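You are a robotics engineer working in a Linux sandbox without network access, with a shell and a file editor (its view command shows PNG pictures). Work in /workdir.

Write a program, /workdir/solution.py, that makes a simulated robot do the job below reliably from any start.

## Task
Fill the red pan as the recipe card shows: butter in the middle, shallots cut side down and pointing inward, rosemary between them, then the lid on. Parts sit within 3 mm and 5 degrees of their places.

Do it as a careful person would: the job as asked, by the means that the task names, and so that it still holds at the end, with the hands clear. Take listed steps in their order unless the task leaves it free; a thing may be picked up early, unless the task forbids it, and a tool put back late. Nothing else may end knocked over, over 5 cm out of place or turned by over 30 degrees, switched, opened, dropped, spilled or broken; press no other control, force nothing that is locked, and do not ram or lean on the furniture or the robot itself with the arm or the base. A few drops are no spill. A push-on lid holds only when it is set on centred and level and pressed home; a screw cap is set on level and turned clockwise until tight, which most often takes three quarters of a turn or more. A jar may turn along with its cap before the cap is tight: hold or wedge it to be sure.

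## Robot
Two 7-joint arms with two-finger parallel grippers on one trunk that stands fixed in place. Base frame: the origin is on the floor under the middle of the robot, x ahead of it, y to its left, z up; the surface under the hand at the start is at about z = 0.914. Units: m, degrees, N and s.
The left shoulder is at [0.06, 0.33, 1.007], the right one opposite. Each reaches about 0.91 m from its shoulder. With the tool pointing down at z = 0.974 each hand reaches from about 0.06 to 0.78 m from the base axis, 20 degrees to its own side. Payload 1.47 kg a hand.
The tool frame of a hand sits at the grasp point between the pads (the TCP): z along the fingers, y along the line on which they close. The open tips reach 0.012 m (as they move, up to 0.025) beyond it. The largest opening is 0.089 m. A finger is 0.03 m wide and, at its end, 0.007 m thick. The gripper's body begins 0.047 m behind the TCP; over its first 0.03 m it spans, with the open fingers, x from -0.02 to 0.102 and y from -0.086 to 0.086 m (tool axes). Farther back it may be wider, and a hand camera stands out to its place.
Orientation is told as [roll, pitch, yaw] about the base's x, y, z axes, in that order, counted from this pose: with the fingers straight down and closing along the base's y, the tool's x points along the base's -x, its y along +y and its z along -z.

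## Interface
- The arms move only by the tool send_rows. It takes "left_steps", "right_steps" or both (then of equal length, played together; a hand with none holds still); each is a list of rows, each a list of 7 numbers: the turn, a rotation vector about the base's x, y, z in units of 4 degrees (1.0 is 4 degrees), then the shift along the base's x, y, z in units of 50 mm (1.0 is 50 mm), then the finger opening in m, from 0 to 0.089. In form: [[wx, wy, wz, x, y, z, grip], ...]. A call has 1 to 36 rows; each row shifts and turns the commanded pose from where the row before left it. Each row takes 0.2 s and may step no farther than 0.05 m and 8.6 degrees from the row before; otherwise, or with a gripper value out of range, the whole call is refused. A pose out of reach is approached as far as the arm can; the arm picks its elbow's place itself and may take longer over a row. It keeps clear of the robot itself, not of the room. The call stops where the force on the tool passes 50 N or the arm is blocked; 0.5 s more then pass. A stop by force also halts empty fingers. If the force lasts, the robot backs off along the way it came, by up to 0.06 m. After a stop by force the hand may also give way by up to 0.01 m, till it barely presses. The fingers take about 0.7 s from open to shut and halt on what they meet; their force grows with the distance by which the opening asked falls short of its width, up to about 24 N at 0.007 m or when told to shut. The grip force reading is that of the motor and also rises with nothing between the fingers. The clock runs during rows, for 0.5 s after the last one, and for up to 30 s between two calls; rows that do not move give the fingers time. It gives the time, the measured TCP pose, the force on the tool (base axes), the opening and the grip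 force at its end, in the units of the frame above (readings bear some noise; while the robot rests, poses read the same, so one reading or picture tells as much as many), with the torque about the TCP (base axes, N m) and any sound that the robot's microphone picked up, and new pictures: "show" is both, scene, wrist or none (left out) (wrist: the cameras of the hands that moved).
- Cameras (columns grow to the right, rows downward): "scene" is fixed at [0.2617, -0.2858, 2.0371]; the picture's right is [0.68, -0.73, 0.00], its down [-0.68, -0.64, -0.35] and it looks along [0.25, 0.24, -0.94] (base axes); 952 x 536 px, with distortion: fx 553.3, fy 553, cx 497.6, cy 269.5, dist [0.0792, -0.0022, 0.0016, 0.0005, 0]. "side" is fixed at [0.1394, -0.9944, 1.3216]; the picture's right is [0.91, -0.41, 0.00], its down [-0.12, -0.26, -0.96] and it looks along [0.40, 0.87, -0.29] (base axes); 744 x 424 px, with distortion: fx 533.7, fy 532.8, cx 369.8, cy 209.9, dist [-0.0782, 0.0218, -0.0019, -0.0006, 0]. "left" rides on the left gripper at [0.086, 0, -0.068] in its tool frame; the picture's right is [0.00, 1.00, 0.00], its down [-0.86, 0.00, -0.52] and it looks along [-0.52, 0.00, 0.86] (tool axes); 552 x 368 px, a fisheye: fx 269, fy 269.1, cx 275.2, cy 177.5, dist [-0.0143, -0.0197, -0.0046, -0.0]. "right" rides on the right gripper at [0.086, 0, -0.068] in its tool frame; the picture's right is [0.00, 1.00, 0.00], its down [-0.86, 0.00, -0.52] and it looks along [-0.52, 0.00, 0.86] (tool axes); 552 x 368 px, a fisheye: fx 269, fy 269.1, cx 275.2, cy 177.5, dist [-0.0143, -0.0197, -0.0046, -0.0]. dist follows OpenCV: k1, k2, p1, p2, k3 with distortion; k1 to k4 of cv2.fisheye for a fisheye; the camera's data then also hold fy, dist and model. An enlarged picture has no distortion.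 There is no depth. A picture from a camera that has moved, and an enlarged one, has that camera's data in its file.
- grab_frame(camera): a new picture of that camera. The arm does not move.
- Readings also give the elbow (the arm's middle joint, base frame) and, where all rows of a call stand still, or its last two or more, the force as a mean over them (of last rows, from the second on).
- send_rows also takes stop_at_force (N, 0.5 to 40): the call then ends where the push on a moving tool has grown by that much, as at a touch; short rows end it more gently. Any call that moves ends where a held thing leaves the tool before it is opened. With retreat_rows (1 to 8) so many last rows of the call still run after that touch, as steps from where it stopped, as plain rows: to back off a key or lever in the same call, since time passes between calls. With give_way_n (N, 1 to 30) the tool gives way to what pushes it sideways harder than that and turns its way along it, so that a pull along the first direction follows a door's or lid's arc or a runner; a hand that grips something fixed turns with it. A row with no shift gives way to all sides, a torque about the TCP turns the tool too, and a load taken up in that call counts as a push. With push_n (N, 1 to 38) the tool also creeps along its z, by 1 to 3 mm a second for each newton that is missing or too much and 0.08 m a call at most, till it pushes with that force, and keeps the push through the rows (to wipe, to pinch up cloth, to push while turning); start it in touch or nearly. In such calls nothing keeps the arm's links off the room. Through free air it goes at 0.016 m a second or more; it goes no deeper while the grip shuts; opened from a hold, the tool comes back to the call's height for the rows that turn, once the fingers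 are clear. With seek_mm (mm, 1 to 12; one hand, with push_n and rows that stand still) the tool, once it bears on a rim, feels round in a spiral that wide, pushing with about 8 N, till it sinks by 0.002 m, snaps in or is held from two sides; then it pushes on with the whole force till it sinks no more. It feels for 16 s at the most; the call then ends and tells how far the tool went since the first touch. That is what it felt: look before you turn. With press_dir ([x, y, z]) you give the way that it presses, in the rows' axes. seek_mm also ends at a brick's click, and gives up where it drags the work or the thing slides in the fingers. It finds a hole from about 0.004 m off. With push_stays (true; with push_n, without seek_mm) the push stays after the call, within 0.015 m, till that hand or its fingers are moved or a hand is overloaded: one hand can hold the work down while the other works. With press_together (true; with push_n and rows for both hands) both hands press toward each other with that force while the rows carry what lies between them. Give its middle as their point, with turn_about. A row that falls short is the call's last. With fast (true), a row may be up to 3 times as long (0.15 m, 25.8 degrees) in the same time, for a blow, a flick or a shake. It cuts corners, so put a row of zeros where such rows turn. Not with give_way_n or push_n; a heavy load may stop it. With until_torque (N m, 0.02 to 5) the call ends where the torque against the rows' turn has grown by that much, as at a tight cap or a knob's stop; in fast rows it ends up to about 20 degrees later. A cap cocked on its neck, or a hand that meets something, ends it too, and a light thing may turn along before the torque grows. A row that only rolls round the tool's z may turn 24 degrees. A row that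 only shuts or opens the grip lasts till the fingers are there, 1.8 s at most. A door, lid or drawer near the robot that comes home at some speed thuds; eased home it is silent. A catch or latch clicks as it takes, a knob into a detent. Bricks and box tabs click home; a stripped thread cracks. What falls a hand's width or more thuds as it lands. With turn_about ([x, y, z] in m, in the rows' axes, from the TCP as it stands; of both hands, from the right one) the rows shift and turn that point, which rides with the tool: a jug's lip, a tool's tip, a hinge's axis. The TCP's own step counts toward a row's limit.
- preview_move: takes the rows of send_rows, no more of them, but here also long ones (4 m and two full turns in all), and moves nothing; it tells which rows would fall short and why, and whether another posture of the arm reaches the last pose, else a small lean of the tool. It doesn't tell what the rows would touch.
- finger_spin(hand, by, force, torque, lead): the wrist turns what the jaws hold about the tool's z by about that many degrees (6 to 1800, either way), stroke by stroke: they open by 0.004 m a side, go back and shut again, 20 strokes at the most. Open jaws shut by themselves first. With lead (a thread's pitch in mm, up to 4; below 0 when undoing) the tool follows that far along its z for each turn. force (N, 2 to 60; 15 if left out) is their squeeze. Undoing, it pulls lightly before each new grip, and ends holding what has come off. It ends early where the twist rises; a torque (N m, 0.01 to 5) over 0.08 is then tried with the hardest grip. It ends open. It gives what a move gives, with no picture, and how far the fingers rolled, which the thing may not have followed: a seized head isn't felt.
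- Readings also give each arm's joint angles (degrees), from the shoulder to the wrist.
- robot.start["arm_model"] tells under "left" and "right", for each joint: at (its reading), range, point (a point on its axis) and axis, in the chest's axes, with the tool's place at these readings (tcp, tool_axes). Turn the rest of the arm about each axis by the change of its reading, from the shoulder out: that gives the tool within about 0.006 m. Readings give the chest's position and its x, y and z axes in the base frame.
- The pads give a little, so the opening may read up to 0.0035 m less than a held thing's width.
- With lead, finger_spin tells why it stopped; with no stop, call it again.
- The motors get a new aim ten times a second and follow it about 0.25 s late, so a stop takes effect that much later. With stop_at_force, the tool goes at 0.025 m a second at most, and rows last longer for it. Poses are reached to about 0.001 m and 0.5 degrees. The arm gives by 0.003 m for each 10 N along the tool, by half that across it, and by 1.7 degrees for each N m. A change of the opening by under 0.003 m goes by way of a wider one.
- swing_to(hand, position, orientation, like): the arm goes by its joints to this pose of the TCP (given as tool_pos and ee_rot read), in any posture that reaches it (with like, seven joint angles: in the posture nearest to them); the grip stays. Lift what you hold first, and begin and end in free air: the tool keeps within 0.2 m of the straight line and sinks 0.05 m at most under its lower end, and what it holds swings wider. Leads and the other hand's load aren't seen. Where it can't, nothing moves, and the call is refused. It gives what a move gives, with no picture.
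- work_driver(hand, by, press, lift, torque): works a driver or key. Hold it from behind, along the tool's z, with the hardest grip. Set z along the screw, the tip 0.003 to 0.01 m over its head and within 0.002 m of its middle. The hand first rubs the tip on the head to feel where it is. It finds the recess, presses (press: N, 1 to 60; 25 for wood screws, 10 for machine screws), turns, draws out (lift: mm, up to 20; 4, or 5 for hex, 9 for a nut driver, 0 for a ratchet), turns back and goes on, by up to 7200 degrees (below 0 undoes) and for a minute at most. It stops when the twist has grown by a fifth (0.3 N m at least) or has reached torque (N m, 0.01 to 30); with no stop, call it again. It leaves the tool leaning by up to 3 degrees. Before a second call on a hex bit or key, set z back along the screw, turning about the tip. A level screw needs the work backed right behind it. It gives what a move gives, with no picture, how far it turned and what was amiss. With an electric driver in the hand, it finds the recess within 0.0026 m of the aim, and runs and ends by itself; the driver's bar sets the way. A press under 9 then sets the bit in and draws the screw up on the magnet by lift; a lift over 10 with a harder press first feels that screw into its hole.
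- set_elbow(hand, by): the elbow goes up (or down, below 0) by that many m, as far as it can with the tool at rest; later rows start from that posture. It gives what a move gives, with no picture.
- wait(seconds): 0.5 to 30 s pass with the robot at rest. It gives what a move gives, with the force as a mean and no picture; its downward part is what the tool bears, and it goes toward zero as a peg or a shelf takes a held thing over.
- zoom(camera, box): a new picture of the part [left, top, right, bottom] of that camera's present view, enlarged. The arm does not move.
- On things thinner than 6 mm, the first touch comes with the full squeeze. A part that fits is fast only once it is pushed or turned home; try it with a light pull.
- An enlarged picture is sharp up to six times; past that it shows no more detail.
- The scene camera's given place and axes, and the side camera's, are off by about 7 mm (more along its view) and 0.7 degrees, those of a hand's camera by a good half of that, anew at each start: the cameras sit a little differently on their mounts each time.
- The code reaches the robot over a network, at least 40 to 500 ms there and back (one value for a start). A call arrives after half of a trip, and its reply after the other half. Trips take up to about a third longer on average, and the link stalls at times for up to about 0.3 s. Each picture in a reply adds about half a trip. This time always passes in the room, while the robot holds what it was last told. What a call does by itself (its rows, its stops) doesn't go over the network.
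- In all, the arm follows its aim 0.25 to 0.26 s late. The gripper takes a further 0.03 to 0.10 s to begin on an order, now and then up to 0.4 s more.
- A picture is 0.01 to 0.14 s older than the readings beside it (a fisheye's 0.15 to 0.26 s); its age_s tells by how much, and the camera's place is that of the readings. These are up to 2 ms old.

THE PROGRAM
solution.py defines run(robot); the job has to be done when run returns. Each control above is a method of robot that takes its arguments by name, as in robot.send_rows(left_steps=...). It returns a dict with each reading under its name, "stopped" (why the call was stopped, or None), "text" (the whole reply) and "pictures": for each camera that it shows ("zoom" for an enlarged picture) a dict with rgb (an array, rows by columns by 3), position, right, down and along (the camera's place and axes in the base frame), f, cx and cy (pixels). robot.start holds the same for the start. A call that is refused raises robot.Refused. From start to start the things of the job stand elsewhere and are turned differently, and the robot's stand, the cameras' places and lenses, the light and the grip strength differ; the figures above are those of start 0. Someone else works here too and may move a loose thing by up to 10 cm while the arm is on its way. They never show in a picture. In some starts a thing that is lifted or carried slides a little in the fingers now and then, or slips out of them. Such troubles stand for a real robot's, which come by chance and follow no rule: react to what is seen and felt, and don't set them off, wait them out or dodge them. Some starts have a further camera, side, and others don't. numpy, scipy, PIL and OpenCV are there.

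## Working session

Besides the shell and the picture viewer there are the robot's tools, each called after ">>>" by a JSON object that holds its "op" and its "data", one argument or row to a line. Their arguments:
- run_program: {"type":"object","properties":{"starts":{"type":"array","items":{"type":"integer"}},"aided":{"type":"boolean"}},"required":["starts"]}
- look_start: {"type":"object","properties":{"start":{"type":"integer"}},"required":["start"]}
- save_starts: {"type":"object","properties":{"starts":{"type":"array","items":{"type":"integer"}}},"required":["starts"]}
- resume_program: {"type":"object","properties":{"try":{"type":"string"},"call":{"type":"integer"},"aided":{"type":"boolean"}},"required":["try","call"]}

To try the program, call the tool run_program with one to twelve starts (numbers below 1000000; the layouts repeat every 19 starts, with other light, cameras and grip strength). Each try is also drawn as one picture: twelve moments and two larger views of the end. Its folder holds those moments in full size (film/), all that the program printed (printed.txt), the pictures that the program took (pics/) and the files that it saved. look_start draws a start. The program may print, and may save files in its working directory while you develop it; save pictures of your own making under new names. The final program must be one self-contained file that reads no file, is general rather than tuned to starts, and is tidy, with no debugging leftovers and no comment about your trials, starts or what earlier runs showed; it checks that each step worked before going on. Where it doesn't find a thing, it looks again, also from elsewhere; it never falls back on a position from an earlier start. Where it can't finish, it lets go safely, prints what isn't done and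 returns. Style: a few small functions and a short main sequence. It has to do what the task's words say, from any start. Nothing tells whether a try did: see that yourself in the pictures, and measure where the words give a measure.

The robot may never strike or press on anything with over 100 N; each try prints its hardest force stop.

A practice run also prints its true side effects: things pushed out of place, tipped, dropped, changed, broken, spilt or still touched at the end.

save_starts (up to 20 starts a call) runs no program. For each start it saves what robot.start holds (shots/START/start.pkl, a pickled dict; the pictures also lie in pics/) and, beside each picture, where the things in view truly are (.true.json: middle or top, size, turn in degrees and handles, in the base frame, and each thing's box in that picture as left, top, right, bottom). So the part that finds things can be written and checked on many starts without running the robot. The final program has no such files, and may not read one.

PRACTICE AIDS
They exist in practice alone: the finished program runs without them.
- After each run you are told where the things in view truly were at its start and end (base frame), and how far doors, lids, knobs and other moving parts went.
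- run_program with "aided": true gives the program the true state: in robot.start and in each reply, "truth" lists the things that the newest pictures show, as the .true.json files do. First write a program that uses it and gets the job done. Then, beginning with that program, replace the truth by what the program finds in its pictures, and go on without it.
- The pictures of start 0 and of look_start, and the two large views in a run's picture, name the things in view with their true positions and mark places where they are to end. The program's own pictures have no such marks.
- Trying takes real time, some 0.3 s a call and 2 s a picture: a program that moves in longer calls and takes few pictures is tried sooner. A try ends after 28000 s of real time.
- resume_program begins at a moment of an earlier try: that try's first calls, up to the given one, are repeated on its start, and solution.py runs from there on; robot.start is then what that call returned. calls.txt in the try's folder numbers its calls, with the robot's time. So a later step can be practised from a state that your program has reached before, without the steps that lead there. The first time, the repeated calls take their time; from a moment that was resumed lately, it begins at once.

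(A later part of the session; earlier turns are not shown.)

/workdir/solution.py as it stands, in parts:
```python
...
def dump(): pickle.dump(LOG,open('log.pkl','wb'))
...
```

View /workdir/tmp/a.png

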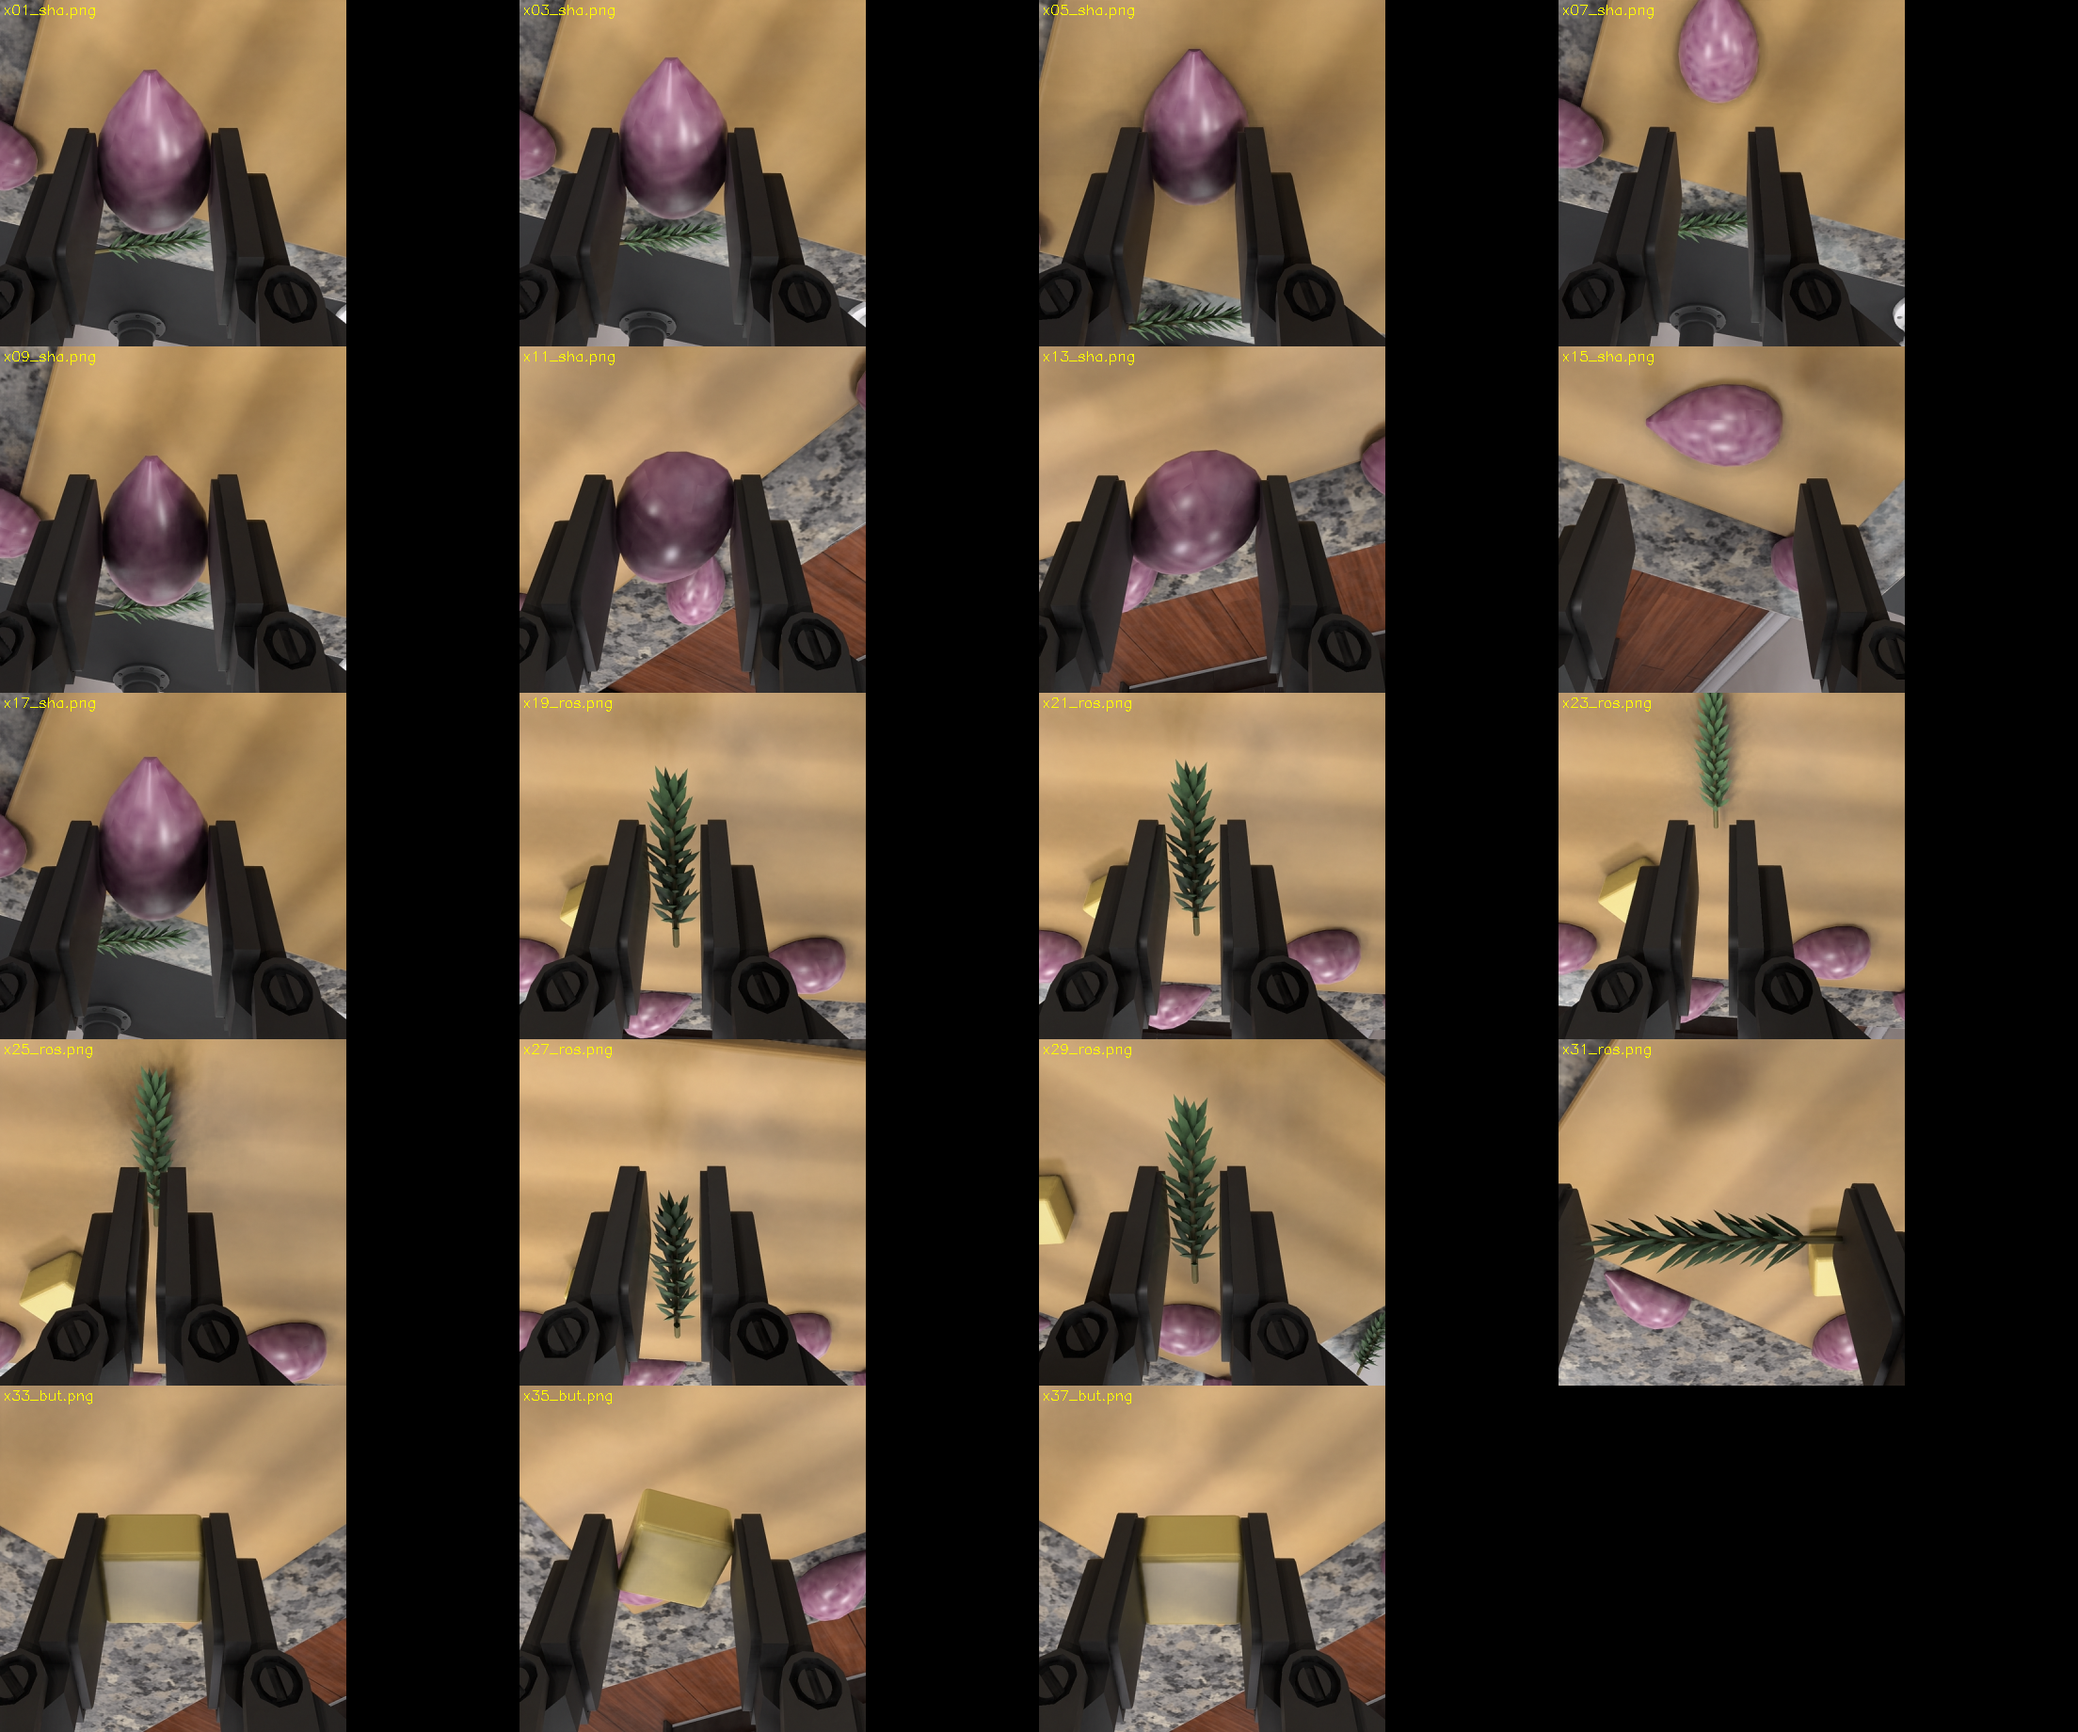

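```bash
cd /workdir; mkdir -p dev; cat > dev/p1_base.py <<'E'
import itertools

import cv2
import numpy as np
from scipy.optimize import least_squares
from scipy.spatial.transform import Rotation

COUNTER = 0.914
UP = np.array([0.0, 0.0, 1.0])
FINGERS_DOWN = np.diag([-1.0, 1.0, -1.0])
CAMERA_IN_TOOL = np.array([0.0866, 0.0, -0.068])
WIDE_OPEN = 0.089
MAX_TWIST = 150


class Trouble(Exception):
    """A step did not work out; the caller may look again and retry."""


# ---------------------------------------------------------------- geometry

def turn(vector):
    return Rotation.from_rotvec(vector, degrees=True).as_matrix()


def turn_of(matrix):
    return Rotation.from_matrix(matrix).as_rotvec(degrees=True)


def wrap(angle, period=360):
    return (angle + period / 2) % period - period / 2


def heading(degrees):
    a = np.radians(degrees)
    return np.stack([np.cos(a), np.sin(a), 0 * a], -1)


def bearing(vector):
    return np.degrees(np.arctan2(vector[..., 1], vector[..., 0]))


def gap(a, b):
    return np.linalg.norm((np.asarray(a) - b)[..., :2], axis=-1)


def at_height(point, z):
    return np.array([point[0], point[1], z])


class Pose:
    """A rigid placement: position p and axes R (as columns)."""

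    def __init__(self, p, R=np.eye(3)):
        self.p, self.R = np.array(p, float), R

    @classmethod
    def flat(cls, p, yaw):
        return cls(p, turn(yaw * UP))

    def __matmul__(self, other):
        return Pose(self.out(other.p), self.R @ other.R)

    def inverse(self):
        return Pose(-self.p @ self.R, self.R.T)

    def out(self, points):
        return points @ self.R.T + self.p

    def into(self, points):
        return (points - self.p) @ self.R

    def moved(self, shift):
        return Pose(self.p + shift, self.R)

    def nudged(self, step):
        """Shifted by step[:3] (mm) and turned by step[3:] (degrees)."""
        return Pose(self.p + step[:3] / 1000, turn(step[3:]) @ self.R)

    @property
    def yaw(self):
        return bearing(self.R[:, 0])

    @property
    def tilt(self):
        return np.degrees(np.arccos(np.clip(self.R[2, 2], -1, 1)))


# ----------------------------------------------------------------- cameras

class View:
    """A picture with its camera; mount corrects the camera's given place."""

    def __init__(self, picture, mount=Pose([0, 0, 0])):
        axes = np.array([picture["right"], picture["down"], picture["along"]]).T
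        self.picture, self.rgb = picture, np.ascontiguousarray(picture["rgb"])
        self.pose = Pose(picture["position"], turn(turn_of(axes))) @ mount
        self.focal = np.array([picture["f"], picture.get("fy", picture["f"])])
        self.centre = np.array([picture["cx"], picture["cy"]])
        self.model, self.k = picture.get("model"), picture.get("dist")

    def fisheye_gain(self, angle):
        return np.polyval([*self.k[3::-1], 1], angle ** 2)

    def project(self, points):
        q = self.pose.into(points)
        if self.model == "fisheye":
            r = np.hypot(q[..., :1], q[..., 1:2]) + 1e-12
            angle = np.minimum(np.arctan2(r, q[..., 2:]), 1.3)
            xy = q[..., :2] / r * angle * self.fisheye_gain(angle)
        else:
            xy = q[..., :2] / np.maximum(q[..., 2:], 1e-3)
            if self.model:
                r2 = np.minimum((xy ** 2).sum(-1, keepdims=True), 1.5)
                xy = xy * (1 + self.k[0] * r2 + self.k[1] * r2 ** 2)
        return xy * self.focal + self.centre

    def on_plane(self, pixels, z):
        """Where the rays of a hand camera's pixels meet the height z."""
        xy = (pixels - self.centre) / self.focal
        if self.model == "fisheye":
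            angle = r = np.linalg.norm(xy, axis=-1, keepdims=True) + 1e-12
            for _ in range(6):
                angle = r / self.fisheye_gain(angle)
            xy = xy / r * np.tan(angle)
        rays = np.concatenate([xy, np.ones_like(xy[..., :1])], -1) @ self.pose.R.T
        return self.pose.p + rays * (z - self.pose.p[2]) / rays[..., 2:]

    def sees(self, points):
        pixels = self.project(points)
        inside = ((pixels > 2) & (pixels < np.array(self.rgb.shape[1::-1]) - 3)).all(-1)
        if self.model == "fisheye":
            x, y = np.moveaxis((pixels - self.centre) / self.focal, -1, 0)
            fingers = (y > 0.13) & (abs(x) > 0.28) | (y > 0.55)
            inside &= (np.hypot(x, y) < 0.95) & ~fingers
        return inside

    def colours(self, points):
        """The picture's colours at a two-dimensional array of points."""
        return sample(self.rgb.astype(np.float32), self.project(points))


def sample(image, pixels):
    pixels = pixels.astype(np.float32)
    return cv2.remap(image, pixels[..., 0], pixels[..., 1], cv2.INTER_LINEAR,
                     borderMode=cv2.BORDER_REPLICATE)


def grid(pose, half, step):
    """Points on the xy plane of a pose, as the pixels of a top view."""
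    xs, ys = (np.arange(-n, n + 1) * step for n in np.round(np.broadcast_to(half, 2) / step))
    return pose.out(np.stack(np.broadcast_arrays(xs[None], ys[:, None], 0.0), -1))


def blur(image, sigma):
    return cv2.GaussianBlur(image.astype(np.float32), (0, 0), sigma)


def match_counter(views, reach):
    """Pixel pairs that show the same speckle of the counter in two views."""
    middle = np.mean([view.pose.p for view in views], 0)
    points = grid(Pose(at_height(middle, COUNTER)), 0.36, 0.001)
    maps, pairs, h = [], [], 12
    for view in views:
        grey = view.colours(points).mean(-1)
        usable = view.sees(points) & (gap(points, view.pose.p) < 1.2 * (view.pose.p[2] - COUNTER))
        maps.append((blur(grey, 1) - blur(grey, 5), cv2.erode(np.uint8(usable), np.ones((25, 25)))))
    for i, j in itertools.combinations(range(len(views)), 2):
        (first, usable_i), (second, usable_j) = maps[i], maps[j]
        found = []
        for y, x in np.argwhere((usable_i & usable_j)[40:-40:14, 40:-40:14]) * 14 + 40:
            w = h + reach
            score = cv2.matchTemplate(second[y - w:y + w + 1, x - w:x + w + 1],
                                      first[y - h:y + h + 1, x - h:x + h + 1], cv2.TM_CCOEFF_NORMED)
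            _, best, _, (u, v) = cv2.minMaxLoc(score)
            if best < 0.75 or not (0 < u < 2 * reach and 0 < v < 2 * reach):
                continue
            before, after = score[[v, v - 1], [u - 1, u]], score[[v, v + 1], [u + 1, u]]
            sharpness = 2 * best - before - after
            if sharpness.min() > 0.03:
                shift = np.array([u, v]) - reach + (after - before) / (2 * sharpness)
                found.append([points[y, x], points[y, x] + np.append(shift, 0) / 1000])
        if found:
            found = np.array(found)
            pairs.append((i, views[i].project(found[:, 0]), j, views[j].project(found[:, 1])))
    return pairs


def solve_mount(pictures):
    """The correction of a hand camera's mount that makes its pictures agree."""
    def views_for(step):
        return [View(picture, Pose([0, 0, 0]).nudged(step)) for picture in pictures]

    def mismatch(step):
        views = views_for(step)
        return np.concatenate([(views[i].on_plane(a, COUNTER) - views[j].on_plane(b, COUNTER))[:, :2].ravel()
                               for i, a, j, b in pairs]) * 1000

    step = np.zeros(6)
    for reach, scales in ((26, (5, 1)), (4, (0.3,))):
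        pairs = match_counter(views_for(step), reach)
        if len(pairs) < 3:
            raise Trouble("too little of the counter is in view to calibrate a hand camera")
        for scale in scales:
            step = least_squares(mismatch, step, loss="cauchy", f_scale=scale).x
    if (abs(mismatch(step)) < 0.5).sum() < 120:
        raise Trouble("a hand camera's pictures do not agree")
    return Pose([0, 0, 0]).nudged(step)
E
cat > dev/p2_hand.py <<'E'


# -------------------------------------------------------------------- arms

def tip_length(opening):
    """How far the fingertips reach beyond the TCP at this opening."""
    return np.sqrt(0.055 ** 2 - (opening / 2 - 0.009) ** 2) - 0.0295


class Hand:
    """One arm with its gripper and camera."""

    def __init__(self, robot, name):
        self.robot, self.name = robot, name
        self.side = 1 if name == "left" else -1
        self.shoulder = np.add(robot.start["chest position"], robot.start["arm_model"][name]["point"][1])
        self.mount, self.bias, self.opening = Pose([0, 0, 0]), np.zeros(3), WIDE_OPEN
        self.read(robot.start)

    def read(self, reply):
        self.reply = reply
        axes = Rotation.from_euler("xyz", self.reading("ee_rot"), degrees=True).as_matrix()
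        self.pose = Pose(self.reading("tool_pos") + self.bias, axes @ FINGERS_DOWN)

    def reading(self, key):
        return np.array(self.reply[f"{self.name}_{key}"])

    def compose(self, p, twist, lean):
        """The tool at p, twisted from 'camera away from the shoulder', then leaned."""
        yaw = bearing(p - self.shoulder) + 180 + twist
        return Pose(p, turn(lean) @ turn(yaw * UP) @ FINGERS_DOWN)

    def decompose(self, pose):
        axis = np.cross(-UP, pose.R[:, 2])
        lean = axis / (np.linalg.norm(axis) + 1e-12) * (180 - pose.tilt)
        twist = wrap(bearing(turn(-lean) @ pose.R[:, 0]) - bearing(pose.p - self.shoulder))
        return pose.p, twist, lean

    def spare_reach(self, p, along):
        """How far the elbow is from straight with the TCP at p and the fingers along this way."""
        back = self.shoulder - (p - 0.2467 * along)
        height = (back * along).sum(-1)
        across = np.sqrt((back ** 2).sum(-1) - height ** 2) - 0.076
        return 0.638 - np.hypot(height, across)

    def within_reach(self, pose):
        """The pose, drawn toward the shoulder as far as need be."""
        inward = -heading(bearing(pose.p - self.shoulder))
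        while self.spare_reach(pose.p, pose.R[:, 2]) < 0 and gap(pose.p, self.shoulder) > 0.2:
            pose = pose.moved(0.004 * inward)
        return pose

    def rows_through(self, poses, step):
        p, twist, lean = self.decompose(self.pose)
        joint = self.side * self.reading("joint angles")[6]
        here, last, rows = np.r_[p, joint + wrap(twist - joint), lean], self.pose, []
        for pose in poses:
            there = np.hstack(self.decompose(pose))
            change = there - here
            swing = abs(change[3] + wrap(bearing(there[:3] - self.shoulder) - bearing(here[:3] - self.shoulder)))
            count = max(np.linalg.norm(change[:3]) / step, np.hypot(swing, np.linalg.norm(change[4:])) / 7.5)
            while True:
                path = [self.compose(s[:3], s[3], s[4:]) for s in np.linspace(here, there, int(count) + 2)[1:]]
                steps = np.array([np.r_[turn_of(b.R @ a.R.T) / 4, (b.p - a.p) / 0.05, self.opening]
                                  for a, b in zip([last] + path, path)])
                if np.linalg.norm(steps[:, :3], axis=1).max() < 2.1:
                    break
                count += 1
            here, last, rows = there, pose, rows + steps.tolist()
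        return rows

    def send(self, rows, **options):
        for first in range(0, len(rows), 36):
            self.read(self.robot.send_rows(**{f"{self.name}_steps": rows[first:first + 36]}, **options))
            if self.reply["stopped"]:
                return self.reply["stopped"]

    def still(self, count):
        return [[0.0] * 6 + [float(self.opening)]] * count

    def move(self, *poses, step=0.04, rest=0):
        """Go through the poses, then stand still for so many rows."""
        stopped = self.send(self.rows_through(poses, step) + self.still(rest))
        if stopped:
            raise Trouble(stopped)
        if np.linalg.norm(self.pose.p - poses[-1].p) > 0.01:
            raise Trouble(f"the {self.name} hand fell short of its pose")

    def grip(self, opening, rest=2):
        self.opening = opening
        self.send(self.still(1 + rest))

    def view(self):
        """A whole picture of the hand's camera."""
        return View(self.robot.grab_frame(camera=self.name)["pictures"][self.name], self.mount)

    def close_up(self, point, radius):
        """An enlarged picture of what lies within the radius of a point."""
        picture = self.robot.start["pictures"][self.name]
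        start = Hand(self.robot, self.name).pose
        view = View(picture, self.mount)
        there = start.out(self.pose.into(point))
        half = view.focal[0] * radius / np.linalg.norm(there - view.pose.p)
        middle = np.clip(view.project(there), half, np.array(view.rgb.shape[1::-1]) - half)
        box = [int(round(v)) for v in np.r_[middle - half, middle + half]]
        return View(self.robot.zoom(camera=self.name, box=box)["pictures"]["zoom"], self.mount)

    def viewpoint(self, point, in_tool, twist=0):
        """The most upright pose in reach that has the point at this place in the tool's frame."""
        axis = np.cross(heading(bearing(point - self.shoulder)), UP)
        for lean in range(0, 46, 5):
            axes = self.compose(point, twist, lean * axis).R
            pose = Pose(point - axes @ in_tool, axes)
            if self.spare_reach(pose.p, axes[:, 2]) > 0:
                break
        return self.within_reach(pose)

    def park(self):
        self.move(self.compose(self.shoulder + [0.27, 0.13 * self.side, 0.17], -self.side * 60, 0 * UP))
E
cat dev/p1_base.py dev/p2_hand.py > solution.py; cat >> solution.py <<'E'

import pickle
LOG=[]
def keep(tag,h,v,**k): LOG.append(dict(tag=tag,hand=h.name if h else None,pic=v.picture,tool=(h.pose.p,h.pose.R) if h else None,**k))
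def run(robot):
    L,R=Hand(robot,'left'),Hand(robot,'right')
    L.park();R.park()
    r=robot.grab_frame(camera='scene');keep('scene',None,View(r['pictures']['scene']))
    th={(t['name'],tuple(t['centre'])):t for t in r['truth']+robot.start['truth']}
    T=list(th.values())
    get=lambda n:[t for t in T if n in t['name']]
    t=get('enamel')[0];pan=np.array(t['centre'])-.0725*heading(t['yaw']);board=np.array(get('board')[0]['centre']);lid=np.array(get('lid')[0]['centre'])
    try:
      for h,c in ((L,board),(R,pan)):
        pics=[]
        for tw,z in zip(-h.side*np.array([135,45,-45,-135]),(1.17,1.11,1.17,1.11)):
            p=h.within_reach(h.compose(at_height(c,z),tw,0*UP));h.move(p,rest=5);v=h.view();keep('cal',h,v);pics.append(v.picture)
            print(h.name,'cam-tool',np.round((v.pose.p-h.pose.out(CAMERA_IN_TOOL))*1000,1),h.reading('joint angles'))
        h.mount=solve_mount(pics);print(h.name,np.round(h.mount.p*1000,2),np.round(turn_of(h.mount.R),2))
        if h is L:
            for t in get('shallot')+get('rosem')+get('butter'):
                c=np.array(t['centre'])
                for y in(-.05,.05):
                    h.move(h.viewpoint(c,np.array([.03,y,.10])),rest=5);v=h.close_up(c,.06);keep('part',h,v,t=t)
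                print('part',c,np.round((View(v.picture).pose.p-h.pose.out(CAMERA_IN_TOOL))*1000,1),np.round(180-h.pose.tilt),h.reading('joint angles'))
        else:
            c=at_height(lid,.96)
            for y in(-.05,.05):
                h.move(h.viewpoint(c,np.array([.03,y,.10])),rest=5);keep('knob',h,h.close_up(c,.045));keep('lid',h,h.view())
                print('lid',np.round(180-h.pose.tilt),h.reading('joint angles'))
        spot,z=(pan,.919) if h is R else (board+heading(get('board')[0]['yaw'])*.09+heading(get('board')[0]['yaw']-90)*.03,.926)
        top=h.within_reach(h.compose(at_height(spot,1.03),0,0*UP))
        if h is R or min(gap(top.p,t['centre']) for t in get('shallot')+get('rosem')+get('butter'))>.06:
            h.opening=.03;h.move(top,Pose(at_height(top.p,z+.035),top.R))
            s=h.send(h.rows_through([Pose(at_height(top.p,z+.018),top.R)],.001),stop_at_force=2);h.grip(.03,4)
            print(h.name,'touch',np.round(h.pose.p,4),'dz',round((h.pose.p[2]-tip_length(.03)-z)*1000,1),h.reading('ft_force'),np.round((View(h.view().picture).pose.p-h.pose.out(CAMERA_IN_TOOL))*1000,1))
            h.move(top.moved(.05*UP));h.opening=WIDE_OPEN
        h.park()
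    finally:
        pickle.dump(dict(log=LOG,truth=T),open('log.pkl','wb'))
E
```

```text
(no output)
```

>>> {"op": "run_program", "data": {
  "starts": [7,20,21],
  "aided": true
}}

```text
start 7: the program crashed; ended at 158 s after 68 calls; force stops 0; side effects: none; picture: runs/007_start7/film.png
truly, at the start (base frame, m): red enamel pan middle [0.745, -0.234, 0.939], turned -79.0 degrees; butter pat middle [0.527, 0.156, 0.934], turned -112.0 degrees; shallot half middle [0.46, 0.195, 0.935], turned 139.0 degrees; shallot half middle [0.583, 0.123, 0.935], turned 41.0 degrees; shallot half middle [0.516, 0.275, 0.923], turned -68.0 degrees; shallot half middle [0.304, 0.058, 0.923], turned -116.0 degrees; shallot half middle [0.664, 0.151, 0.923], turned 33.0 degrees; rosemary sprig middle [0.422, 0.159, 0.932], turned 159.0 degrees; rosemary sprig middle [0.415, -0.068, 0.922], turned 135.0 degrees; glass pan lid middle [0.892, -0.405, 0.94], turned -32.0 degrees; bamboo board middle [0.502, 0.067, 0.92], turned -43.0 degrees
truly, at the end (base frame, m): red enamel pan middle [0.745, -0.234, 0.939], turned -79.0 degrees; butter pat middle [0.527, 0.156, 0.934], turned -112.0 degrees; shallot half middle [0.46, 0.195, 0.935], turned 139.0 degrees; shallot half middle [0.583, 0.123, 0.935], turned 41.0 degrees; shallot half middle [0.516, 0.275, 0.923], turned -68.0 degrees; shallot half middle [0.304, 0.058, 0.923], turned -116.0 degrees; shallot half middle [0.664, 0.151, 0.923], turned 33.0 degrees; rosemary sprig middle [0.422, 0.159, 0.932], turned 159.0 degrees; rosemary sprig middle [0.415, -0.068, 0.922], turned 135.0 degrees; glass pan lid middle [0.892, -0.405, 0.94], turned -32.0 degrees; bamboo board middle [0.502,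 0.067, 0.92], turned -43.0 degrees; recipe card middle [1.077, -0.16, 1.047], turned -45.0 degrees
left cam-tool [-0.6  0.8 -0.4] [  38.8   12.6  -10.    67.6    2.3   99.8 -136.7]
left cam-tool [-0.6  0.8 -0.5] [ 42.9   8.5 -13.9  83.6   2.3  88.  -46.7]
left cam-tool [-0.6  0.6 -0.5] [ 50.8  13.4 -25.3  67.6   6.1 100.4  41.1]
left cam-tool [-0.6  0.6 -0.6] [ 56.8   9.3 -29.7  83.4   4.7  88.9 131.8]
left [ 1.98 -2.14  0.25] [-0.    0.17 -0.78]
part [0.46  0.195 0.935] [-0.5  1.  -0.5] 0.0 [ 60.9 -22.5 -41.8 121.8 -15.2  76.2   6.5]
part [0.583 0.123 0.935] [-0.7  1.  -0.7] 0.0 [ 57.1  15.7 -47.8  91.5  11.9  78.  -13.7]
part [0.516 0.275 0.923] [-0.5  0.9 -0.3] 0.0 [ 59.5 -15.2 -53.4 117.2 -12.7  72.5   4.1]
part [0.304 0.058 0.923] [-0.5  0.6 -0.8] 0.0 [ 73.  -30.6 -27.  133.  -14.1  75.3   4.5]
part [0.664 0.151 0.923] [-0.5  0.8 -0.5] 0.0 [ 41.1  32.  -43.5  72.5  21.7  83.7 -16.8]
part [0.422 0.159 0.932] [-0.4  0.8 -0.9] 0.0 [ 66.4 -28.3 -40.  126.4 -18.3  76.4   8.8]
part [ 0.415 -0.068  0.922] [-0.8  0.6 -0.5] 0.0 [ 73.8   6.6 -33.3 101.3   3.8  73.4  -8.7]
part [0.527 0.156 0.934] [-0.4  0.9 -0.9] 0.0 [ 58.5  -2.  -43.5 107.5  -1.6  73.9  -4.9]
left touch [ 0.5474 -0.0172  0.9509] dz -0.3 [ 0.9 -0.5 -0.7] [-0.4  1.  -0.6]
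right cam-tool [ 0.  -0.7  0.8] [  28.5   29.5  -28.6   45.2   14.5  107.6 -141.7]
right cam-tool [ 0.1 -0.8  0.4] [ 32.   38.8 -40.7  44.2  24.9 103.5 -54.6]
right cam-tool [-0.1 -1.   0.6] [ 39.3  35.1 -55.6  44.   30.6 111.1  32.3]
right cam-tool [ 0.1 -0.5  0.8] [ 38.6  45.3 -64.4  42.9  42.3 108.1 119.6]
right [-1.91 -2.19 -1.15] [-0.08  0.43 -0.15]
lid 25.0 [ 10.   52.7 -47.8  45.8  43.7  68.6 -18.3]
lid 25.0 [ 17.8  53.7 -47.5  44.2  40.2  67.9  -8.7]
right touch [ 0.6936 -0.1725  0.944 ] dz -0.2 [ 0.  -0.3 -0.1] [ 0.1 -1.   0.8]
Traceback (most recent call last):
  File "solution.py", line 364, in run
    h.move(top.moved(.05*UP));h.opening=WIDE_OPEN
    ~~~~~~^^^^^^^^^^^^^^^^^^^
  File "solution.py", line 295, in move
    raise Trouble(f"the {self.name} hand fell short of its pose")
<run_path>.Trouble: the right hand fell short of its pose

start 20: the program ran to its end; ended at 137 s after 69 calls; force stops 0; side effects: none; picture: runs/007_start20/film.png
truly, at the start (base frame, m): red enamel pan middle [0.418, -0.334, 0.939], turned -125.0 degrees; butter pat middle [0.379, 0.057, 0.934], turned 104.0 degrees; shallot half middle [0.466, 0.022, 0.935], turned 53.0 degrees; shallot half middle [0.481, 0.18, 0.93], turned 42.0 degrees; shallot half middle [0.627, 0.173, 0.93], turned -48.0 degrees; shallot half middle [0.322, 0.152, 0.923], turned 83.0 degrees; shallot half middle [0.385, 0.139, 0.935], turned -137.0 degrees; rosemary sprig middle [0.648, 0.028, 0.925], turned 16.0 degrees; rosemary sprig middle [0.32, 0.004, 0.922], turned -100.0 degrees; glass pan lid middle [0.391, -0.59, 0.94], turned -91.0 degrees; bamboo board middle [0.475, 0.051, 0.92], turned -92.0 degrees
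truly, at the end (base frame, m): red enamel pan middle [0.418, -0.334, 0.939], turned -125.0 degrees; butter pat middle [0.379, 0.057, 0.934], turned 104.0 degrees; shallot half middle [0.381, 0.003, 0.935], turned 51.0 degrees; shallot half middle [0.481, 0.18, 0.93], turned 42.0 degrees; shallot half middle [0.627, 0.174, 0.93], turned -48.0 degrees; shallot half middle [0.322, 0.152, 0.923], turned 83.0 degrees; shallot half middle [0.385, 0.139, 0.935], turned -137.0 degrees; rosemary sprig middle [0.648, 0.028, 0.925], turned 16.0 degrees; rosemary sprig middle [0.32, 0.004, 0.922], turned -100.0 degrees; glass pan lid middle [0.391, -0.59, 0.94], turned -91.0 degrees; recipe card middle [0.708, -0.503, 1.047], turned -88.0 degrees
left cam-tool [-1.1 -0.2 -0.9] [  32.     8.7    2.5   72.5   -0.6   98.5 -134.5]
left cam-tool [-1.3 -0.  -0.9] [ 34.2   5.1  -0.3  87.4   0.1  87.6 -45.4]
left cam-tool [-1.1 -0.2 -1.2] [36.7  9.2 -3.2 72.2  0.4 98.7 44.9]
left cam-tool [-1.4 -0.1 -0.9] [ 39.5   5.2  -6.2  87.2   0.7  87.8 134.2]
left [ 8.61 -0.59  4.83] [-0.01 -2.28  3.72]
part [0.466 0.022 0.935] [-1.4 -0.1 -0.7] 0.0 [ 34.    0.2  -2.7 105.7  -0.3  73.9  -6. ]
part [0.481 0.18  0.93 ] [-1.3  0.1 -0.9] 0.0 [ 30.8 -12.  -16.5 118.6  -3.3  73.   -4. ]
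part [0.627 0.173 0.93 ] [-1.1  0.  -0.9] 0.0 [ 24.1  16.8 -16.6  86.    4.7  77.8  -8.3]
part [0.322 0.152 0.923] [-1.3 -0.5 -0.6] 0.0 [ 38.2 -38.1 -10.6 140.4  -6.8  77.2  -2.8]
part [0.385 0.139 0.935] [-1.2  0.1 -1.1] 0.0 [ 37.7 -25.7 -12.8 129.9  -5.7  75.3  -3.1]
part [0.648 0.028 0.925] [-1.2  0.1 -0.7] 0.0 [ 28.9  34.8 -10.6  59.8   6.1  85.8  -7.4]
part [0.32  0.004 0.922] [-1.1 -0.3 -0.5] 0.0 [ 48.8 -16.8  -4.2 124.9  -1.3  71.9  -6.2]
part [0.379 0.057 0.934] [-1.3 -0.  -0.9] 0.0 [ 42.9 -17.3  -8.4 123.4  -2.6  73.5  -5. ]
left touch [ 0.4432 -0.039   0.9511] dz -0.1 [-0.5  0.  -0.3] [-1.5 -0.  -1. ]
right cam-tool [1.1 0.  0.9] [  46.4  -13.6  -31.8   95.    -7.1   96.5 -128.4]
right cam-tool [1.2 0.  1.2] [ 35.9 -15.6 -23.5 108.1  -6.1  86.2 -39.6]
right cam-tool [ 1.1 -0.6  1.1] [ 24.2 -11.7 -13.8  95.7  -2.6  95.7  47.8]
right cam-tool [ 1.1 -0.4  1.2] [ 16.6 -14.   -7.7 107.8  -1.5  86.3 136. ]
right [10.25  1.57 -0.35] [ 0.08 -2.8   4.54]
lid 0.0 [ 21.4 -31.6 -52.  117.6 -24.5  83.6  15.1]
lid 0.0 [ 26.7 -26.2 -46.2 118.1 -18.8  81.   24.8]
right touch [ 0.46   -0.2756  0.944 ] dz -0.2 [0.6 0.4 0.4] [ 1.2 -0.4  1.2]

start 21: the program ran to its end; ended at 136 s after 64 calls; force stops 0; side effects: none; picture: runs/007_start21/film.png
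truly, at the start (base frame, m): red enamel pan middle [0.568, -0.234, 0.939], turned -125.0 degrees; butter pat middle [0.534, 0.047, 0.934], turned 77.0 degrees; shallot half middle [0.726, 0.197, 0.934], turned 150.0 degrees; shallot half middle [0.601, 0.264, 0.923], turned 85.0 degrees; shallot half middle [0.682, 0.071, 0.935], turned -132.0 degrees; shallot half middle [0.418, 0.082, 0.929], turned -132.0 degrees; shallot half middle [0.603, 0.075, 0.935], turned 56.0 degrees; rosemary sprig middle [0.42, 0.207, 0.928], turned 37.0 degrees; rosemary sprig middle [0.492, 0.25, 0.922], turned 29.0 degrees; glass pan lid middle [0.582, -0.422, 0.94], turned -82.0 degrees; bamboo board middle [0.58, 0.11, 0.92], turned -90.0 degrees
truly, at the end (base frame, m): red enamel pan middle [0.568, -0.234, 0.939], turned -125.0 degrees; butter pat middle [0.534, 0.047, 0.934], turned 77.0 degrees; shallot half middle [0.726, 0.197, 0.934], turned 150.0 degrees; shallot half middle [0.601, 0.264, 0.923], turned 85.0 degrees; shallot half middle [0.682, 0.071, 0.935], turned -132.0 degrees; shallot half middle [0.418, 0.082, 0.929], turned -132.0 degrees; shallot half middle [0.603, 0.075, 0.935], turned 56.0 degrees; rosemary sprig middle [0.42, 0.207, 0.928], turned 37.0 degrees; rosemary sprig middle [0.492, 0.25, 0.922], turned 29.0 degrees; glass pan lid middle [0.582, -0.422, 0.94], turned -82.0 degrees
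left cam-tool [ 0.5  1.1 -0.9] [  35.2   29.7  -24.5   43.6   12.4  108.2 -140.2]
left cam-tool [ 0.6  1.2 -0.8] [ 50.4  23.6 -39.1  67.7  14.7  93.4 -53.3]
left cam-tool [ 0.4  1.2 -1.1] [ 45.3  34.3 -49.3  42.5  27.1 111.   33.7]
left cam-tool [ 0.4  1.2 -0.8] [ 65.5  35.3 -71.3  65.8  33.9  99.5 116.9]
left [ 2.98  0.53 -6.01] [ 0.2  -0.97  1.32]
part [0.726 0.197 0.934] [ 0.6  1.  -1. ] 0.0 [ 25.1  46.8 -43.2  45.4  30.1  95.7 -15.5]
part [0.601 0.264 0.923] [ 0.5  1.3 -0.9] 0.0 [ 52.8  13.6 -57.5  98.2  12.2  74.8 -14. ]
part [0.682 0.071 0.935] [ 0.1  1.3 -0.8] 0.0 [ 36.   45.  -40.   47.4  27.3  94.5 -14.8]
part [0.418 0.082 0.929] [ 0.3  1.4 -1.1] 0.0 [ 79.5 -20.5 -44.5 121.  -15.2  74.5   6.3]
part [0.603 0.075 0.935] [ 0.3  1.3 -0.9] 0.0 [ 59.7  26.4 -52.7  81.5  21.   82.  -18.1]
part [0.42  0.207 0.928] [ 0.3  1.2 -0.8] 0.0 [ 69.4 -38.  -45.1 128.9 -26.   81.   16.8]
part [0.492 0.25  0.922] [ 0.2  1.  -0.9] 0.0 [ 72.3 -27.1 -57.8 120.2 -23.1  76.3  13. ]
part [0.534 0.047 0.934] [ 0.5  1.2 -1.1] 0.0 [ 78.   15.8 -60.4  94.9  14.1  77.5 -15.4]
right cam-tool [-0.7 -0.9  1.2] [  30.4   29.9  -29.3   44.2   14.8  108.5 -141.2]
right cam-tool [-1.  -0.8  1.1] [ 45.9  28.  -46.9  63.6  20.3  96.1 -56. ]
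right cam-tool [-1.1 -0.7  1. ] [ 42.2  35.4 -58.2  44.4  31.9 111.5  31.4]
right cam-tool [-0.5 -0.8  0.9] [ 57.1  40.  -76.1  62.2  39.8 102.7 114.5]
right [ 3.29 -1.94  4.44] [ 0.03 -0.36  0.52]
lid 0.0 [ 48.   12.8 -71.1  95.7  12.3  80.5 -14.6]
lid 0.0 [ 59.3  10.7 -69.9  96.5  10.2  80.   -2. ]
right touch [ 0.61   -0.1752  0.9441] dz -0.1 [-0.2 -0.8  0.9] [-0.4 -0.4  1. ]
```

```bash
cd /workdir; for d in $(ls -d runs/* | tail -3); do echo $d; cat $d/printed.txt; done
```

```text
runs/007_start20
left cam-tool [-1.1 -0.2 -0.9] [  32.     8.7    2.5   72.5   -0.6   98.5 -134.5]
left cam-tool [-1.3 -0.  -0.9] [ 34.2   5.1  -0.3  87.4   0.1  87.6 -45.4]
left cam-tool [-1.1 -0.2 -1.2] [36.7  9.2 -3.2 72.2  0.4 98.7 44.9]
left cam-tool [-1.4 -0.1 -0.9] [ 39.5   5.2  -6.2  87.2   0.7  87.8 134.2]
left [ 8.61 -0.59  4.83] [-0.01 -2.28  3.72]
part [0.466 0.022 0.935] [-1.4 -0.1 -0.7] 0.0 [ 34.    0.2  -2.7 105.7  -0.3  73.9  -6. ]
part [0.481 0.18  0.93 ] [-1.3  0.1 -0.9] 0.0 [ 30.8 -12.  -16.5 118.6  -3.3  73.   -4. ]
part [0.627 0.173 0.93 ] [-1.1  0.  -0.9] 0.0 [ 24.1  16.8 -16.6  86.    4.7  77.8  -8.3]
part [0.322 0.152 0.923] [-1.3 -0.5 -0.6] 0.0 [ 38.2 -38.1 -10.6 140.4  -6.8  77.2  -2.8]
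part [0.385 0.139 0.935] [-1.2  0.1 -1.1] 0.0 [ 37.7 -25.7 -12.8 129.9  -5.7  75.3  -3.1]
part [0.648 0.028 0.925] [-1.2  0.1 -0.7] 0.0 [ 28.9  34.8 -10.6  59.8   6.1  85.8  -7.4]
part [0.32  0.004 0.922] [-1.1 -0.3 -0.5] 0.0 [ 48.8 -16.8  -4.2 124.9  -1.3  71.9  -6.2]
part [0.379 0.057 0.934] [-1.3 -0.  -0.9] 0.0 [ 42.9 -17.3  -8.4 123.4  -2.6  73.5  -5. ]
left touch [ 0.4432 -0.039   0.9511] dz -0.1 [-0.5  0.  -0.3] [-1.5 -0.  -1. ]
right cam-tool [1.1 0.  0.9] [  46.4  -13.6  -31.8   95.    -7.1   96.5 -128.4]
right cam-tool [1.2 0.  1.2] [ 35.9 -15.6 -23.5 108.1  -6.1  86.2 -39.6]
right cam-tool [ 1.1 -0.6  1.1] [ 24.2 -11.7 -13.8  95.7  -2.6  95.7  47.8]
right cam-tool [ 1.1 -0.4  1.2] [ 16.6 -14.   -7.7 107.8  -1.5  86.3 136. ]
right [10.25  1.57 -0.35] [ 0.08 -2.8   4.54]
lid 0.0 [ 21.4 -31.6 -52.  117.6 -24.5  83.6  15.1]
lid 0.0 [ 26.7 -26.2 -46.2 118.1 -18.8  81.   24.8]
right touch [ 0.46   -0.2756  0.944 ] dz -0.2 [0.6 0.4 0.4] [ 1.2 -0.4  1.2]
runs/007_start21
left cam-tool [ 0.5  1.1 -0.9] [  35.2   29.7  -24.5   43.6   12.4  108.2 -140.2]
left cam-tool [ 0.6  1.2 -0.8] [ 50.4  23.6 -39.1  67.7  14.7  93.4 -53.3]
left cam-tool [ 0.4  1.2 -1.1] [ 45.3  34.3 -49.3  42.5  27.1 111.   33.7]
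left cam-tool [ 0.4  1.2 -0.8] [ 65.5  35.3 -71.3  65.8  33.9  99.5 116.9]
left [ 2.98  0.53 -6.01] [ 0.2  -0.97  1.32]
part [0.726 0.197 0.934] [ 0.6  1.  -1. ] 0.0 [ 25.1  46.8 -43.2  45.4  30.1  95.7 -15.5]
part [0.601 0.264 0.923] [ 0.5  1.3 -0.9] 0.0 [ 52.8  13.6 -57.5  98.2  12.2  74.8 -14. ]
part [0.682 0.071 0.935] [ 0.1  1.3 -0.8] 0.0 [ 36.   45.  -40.   47.4  27.3  94.5 -14.8]
part [0.418 0.082 0.929] [ 0.3  1.4 -1.1] 0.0 [ 79.5 -20.5 -44.5 121.  -15.2  74.5   6.3]
part [0.603 0.075 0.935] [ 0.3  1.3 -0.9] 0.0 [ 59.7  26.4 -52.7  81.5  21.   82.  -18.1]
part [0.42  0.207 0.928] [ 0.3  1.2 -0.8] 0.0 [ 69.4 -38.  -45.1 128.9 -26.   81.   16.8]
part [0.492 0.25  0.922] [ 0.2  1.  -0.9] 0.0 [ 72.3 -27.1 -57.8 120.2 -23.1  76.3  13. ]
part [0.534 0.047 0.934] [ 0.5  1.2 -1.1] 0.0 [ 78.   15.8 -60.4  94.9  14.1  77.5 -15.4]
right cam-tool [-0.7 -0.9  1.2] [  30.4   29.9  -29.3   44.2   14.8  108.5 -141.2]
right cam-tool [-1.  -0.8  1.1] [ 45.9  28.  -46.9  63.6  20.3  96.1 -56. ]
right cam-tool [-1.1 -0.7  1. ] [ 42.2  35.4 -58.2  44.4  31.9 111.5  31.4]
right cam-tool [-0.5 -0.8  0.9] [ 57.1  40.  -76.1  62.2  39.8 102.7 114.5]
right [ 3.29 -1.94  4.44] [ 0.03 -0.36  0.52]
lid 0.0 [ 48.   12.8 -71.1  95.7  12.3  80.5 -14.6]
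lid 0.0 [ 59.3  10.7 -69.9  96.5  10.2  80.   -2. ]
right touch [ 0.61   -0.1752  0.9441] dz -0.1 [-0.2 -0.8  0.9] [-0.4 -0.4  1. ]
runs/007_start7
left cam-tool [-0.6  0.8 -0.4] [  38.8   12.6  -10.    67.6    2.3   99.8 -136.7]
left cam-tool [-0.6  0.8 -0.5] [ 42.9   8.5 -13.9  83.6   2.3  88.  -46.7]
left cam-tool [-0.6  0.6 -0.5] [ 50.8  13.4 -25.3  67.6   6.1 100.4  41.1]
left cam-tool [-0.6  0.6 -0.6] [ 56.8   9.3 -29.7  83.4   4.7  88.9 131.8]
left [ 1.98 -2.14  0.25] [-0.    0.17 -0.78]
part [0.46  0.195 0.935] [-0.5  1.  -0.5] 0.0 [ 60.9 -22.5 -41.8 121.8 -15.2  76.2   6.5]
part [0.583 0.123 0.935] [-0.7  1.  -0.7] 0.0 [ 57.1  15.7 -47.8  91.5  11.9  78.  -13.7]
part [0.516 0.275 0.923] [-0.5  0.9 -0.3] 0.0 [ 59.5 -15.2 -53.4 117.2 -12.7  72.5   4.1]
part [0.304 0.058 0.923] [-0.5  0.6 -0.8] 0.0 [ 73.  -30.6 -27.  133.  -14.1  75.3   4.5]
part [0.664 0.151 0.923] [-0.5  0.8 -0.5] 0.0 [ 41.1  32.  -43.5  72.5  21.7  83.7 -16.8]
part [0.422 0.159 0.932] [-0.4  0.8 -0.9] 0.0 [ 66.4 -28.3 -40.  126.4 -18.3  76.4   8.8]
part [ 0.415 -0.068  0.922] [-0.8  0.6 -0.5] 0.0 [ 73.8   6.6 -33.3 101.3   3.8  73.4  -8.7]
part [0.527 0.156 0.934] [-0.4  0.9 -0.9] 0.0 [ 58.5  -2.  -43.5 107.5  -1.6  73.9  -4.9]
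left touch [ 0.5474 -0.0172  0.9509] dz -0.3 [ 0.9 -0.5 -0.7] [-0.4  1.  -0.6]
right cam-tool [ 0.  -0.7  0.8] [  28.5   29.5  -28.6   45.2   14.5  107.6 -141.7]
right cam-tool [ 0.1 -0.8  0.4] [ 32.   38.8 -40.7  44.2  24.9 103.5 -54.6]
right cam-tool [-0.1 -1.   0.6] [ 39.3  35.1 -55.6  44.   30.6 111.1  32.3]
right cam-tool [ 0.1 -0.5  0.8] [ 38.6  45.3 -64.4  42.9  42.3 108.1 119.6]
right [-1.91 -2.19 -1.15] [-0.08  0.43 -0.15]
lid 25.0 [ 10.   52.7 -47.8  45.8  43.7  68.6 -18.3]
lid 25.0 [ 17.8  53.7 -47.5  44.2  40.2  67.9  -8.7]
right touch [ 0.6936 -0.1725  0.944 ] dz -0.2 [ 0.  -0.3 -0.1] [ 0.1 -1.   0.8]
Traceback (most recent call last):
  File "solution.py", line 364, in run
    h.move(top.moved(.05*UP));h.opening=WIDE_OPEN
    ~~~~~~^^^^^^^^^^^^^^^^^^^
  File "solution.py", line 295, in move
    raise Trouble(f"the {self.name} hand fell short of its pose")
<run_path>.Trouble: the right hand fell short of its pose
```

```bash
cd /workdir; python3 - <<'E'
s=open('solution.py').read()
s=s.replace("""for tw,z in zip(-h.side*np.array([135,45,-45,-135]),(1.17,1.11,1.17,1.11)):
            p=h.within_reach(h.compose(at_height(c,z),tw,0*UP));""","""for tw,z,o in zip(-h.side*np.array([135,45,0,-45,-135]),(1.16,1.11,1.16,1.11,1.16),((0,.06),(0,-.06),(-.1,0),(0,.06),(0,-.06))):
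            p=h.within_reach(h.compose(at_height(c,z)+[o[0],o[1],0],tw,0*UP));""")
s=s.replace("h.move(top.moved(.05*UP))","h.move(h.within_reach(top.moved(.05*UP)))")
s=s.replace("        h.park()\n    finally","        h.park();print(h.reading('joint angles'),h.reading('elbow'));h.read(robot.set_elbow(hand=h.name,by=.2));print(h.reading('joint angles'),h.reading('elbow'),h.reply['stopped'],h.reply['time_s'])\n    finally")
s=s.replace("v=h.close_up(c,.06);keep('part',h,v,t=t)","v=h.close_up(c,.06);keep('part',h,v,t=t,truth=h.reply['truth'])")
s=s.replace("print(h.name,'cam-tool',np.round((v.pose.p-h.pose.out(CAMERA_IN_TOOL))*1000,1),h.reading('joint angles'))","pass")
s=s.replace("print('part',c,","0 and print('part',c,")
open('solution.py','w').write(s)
E
cp solution.py tmp/collect.py
```

```text
(no output)
```

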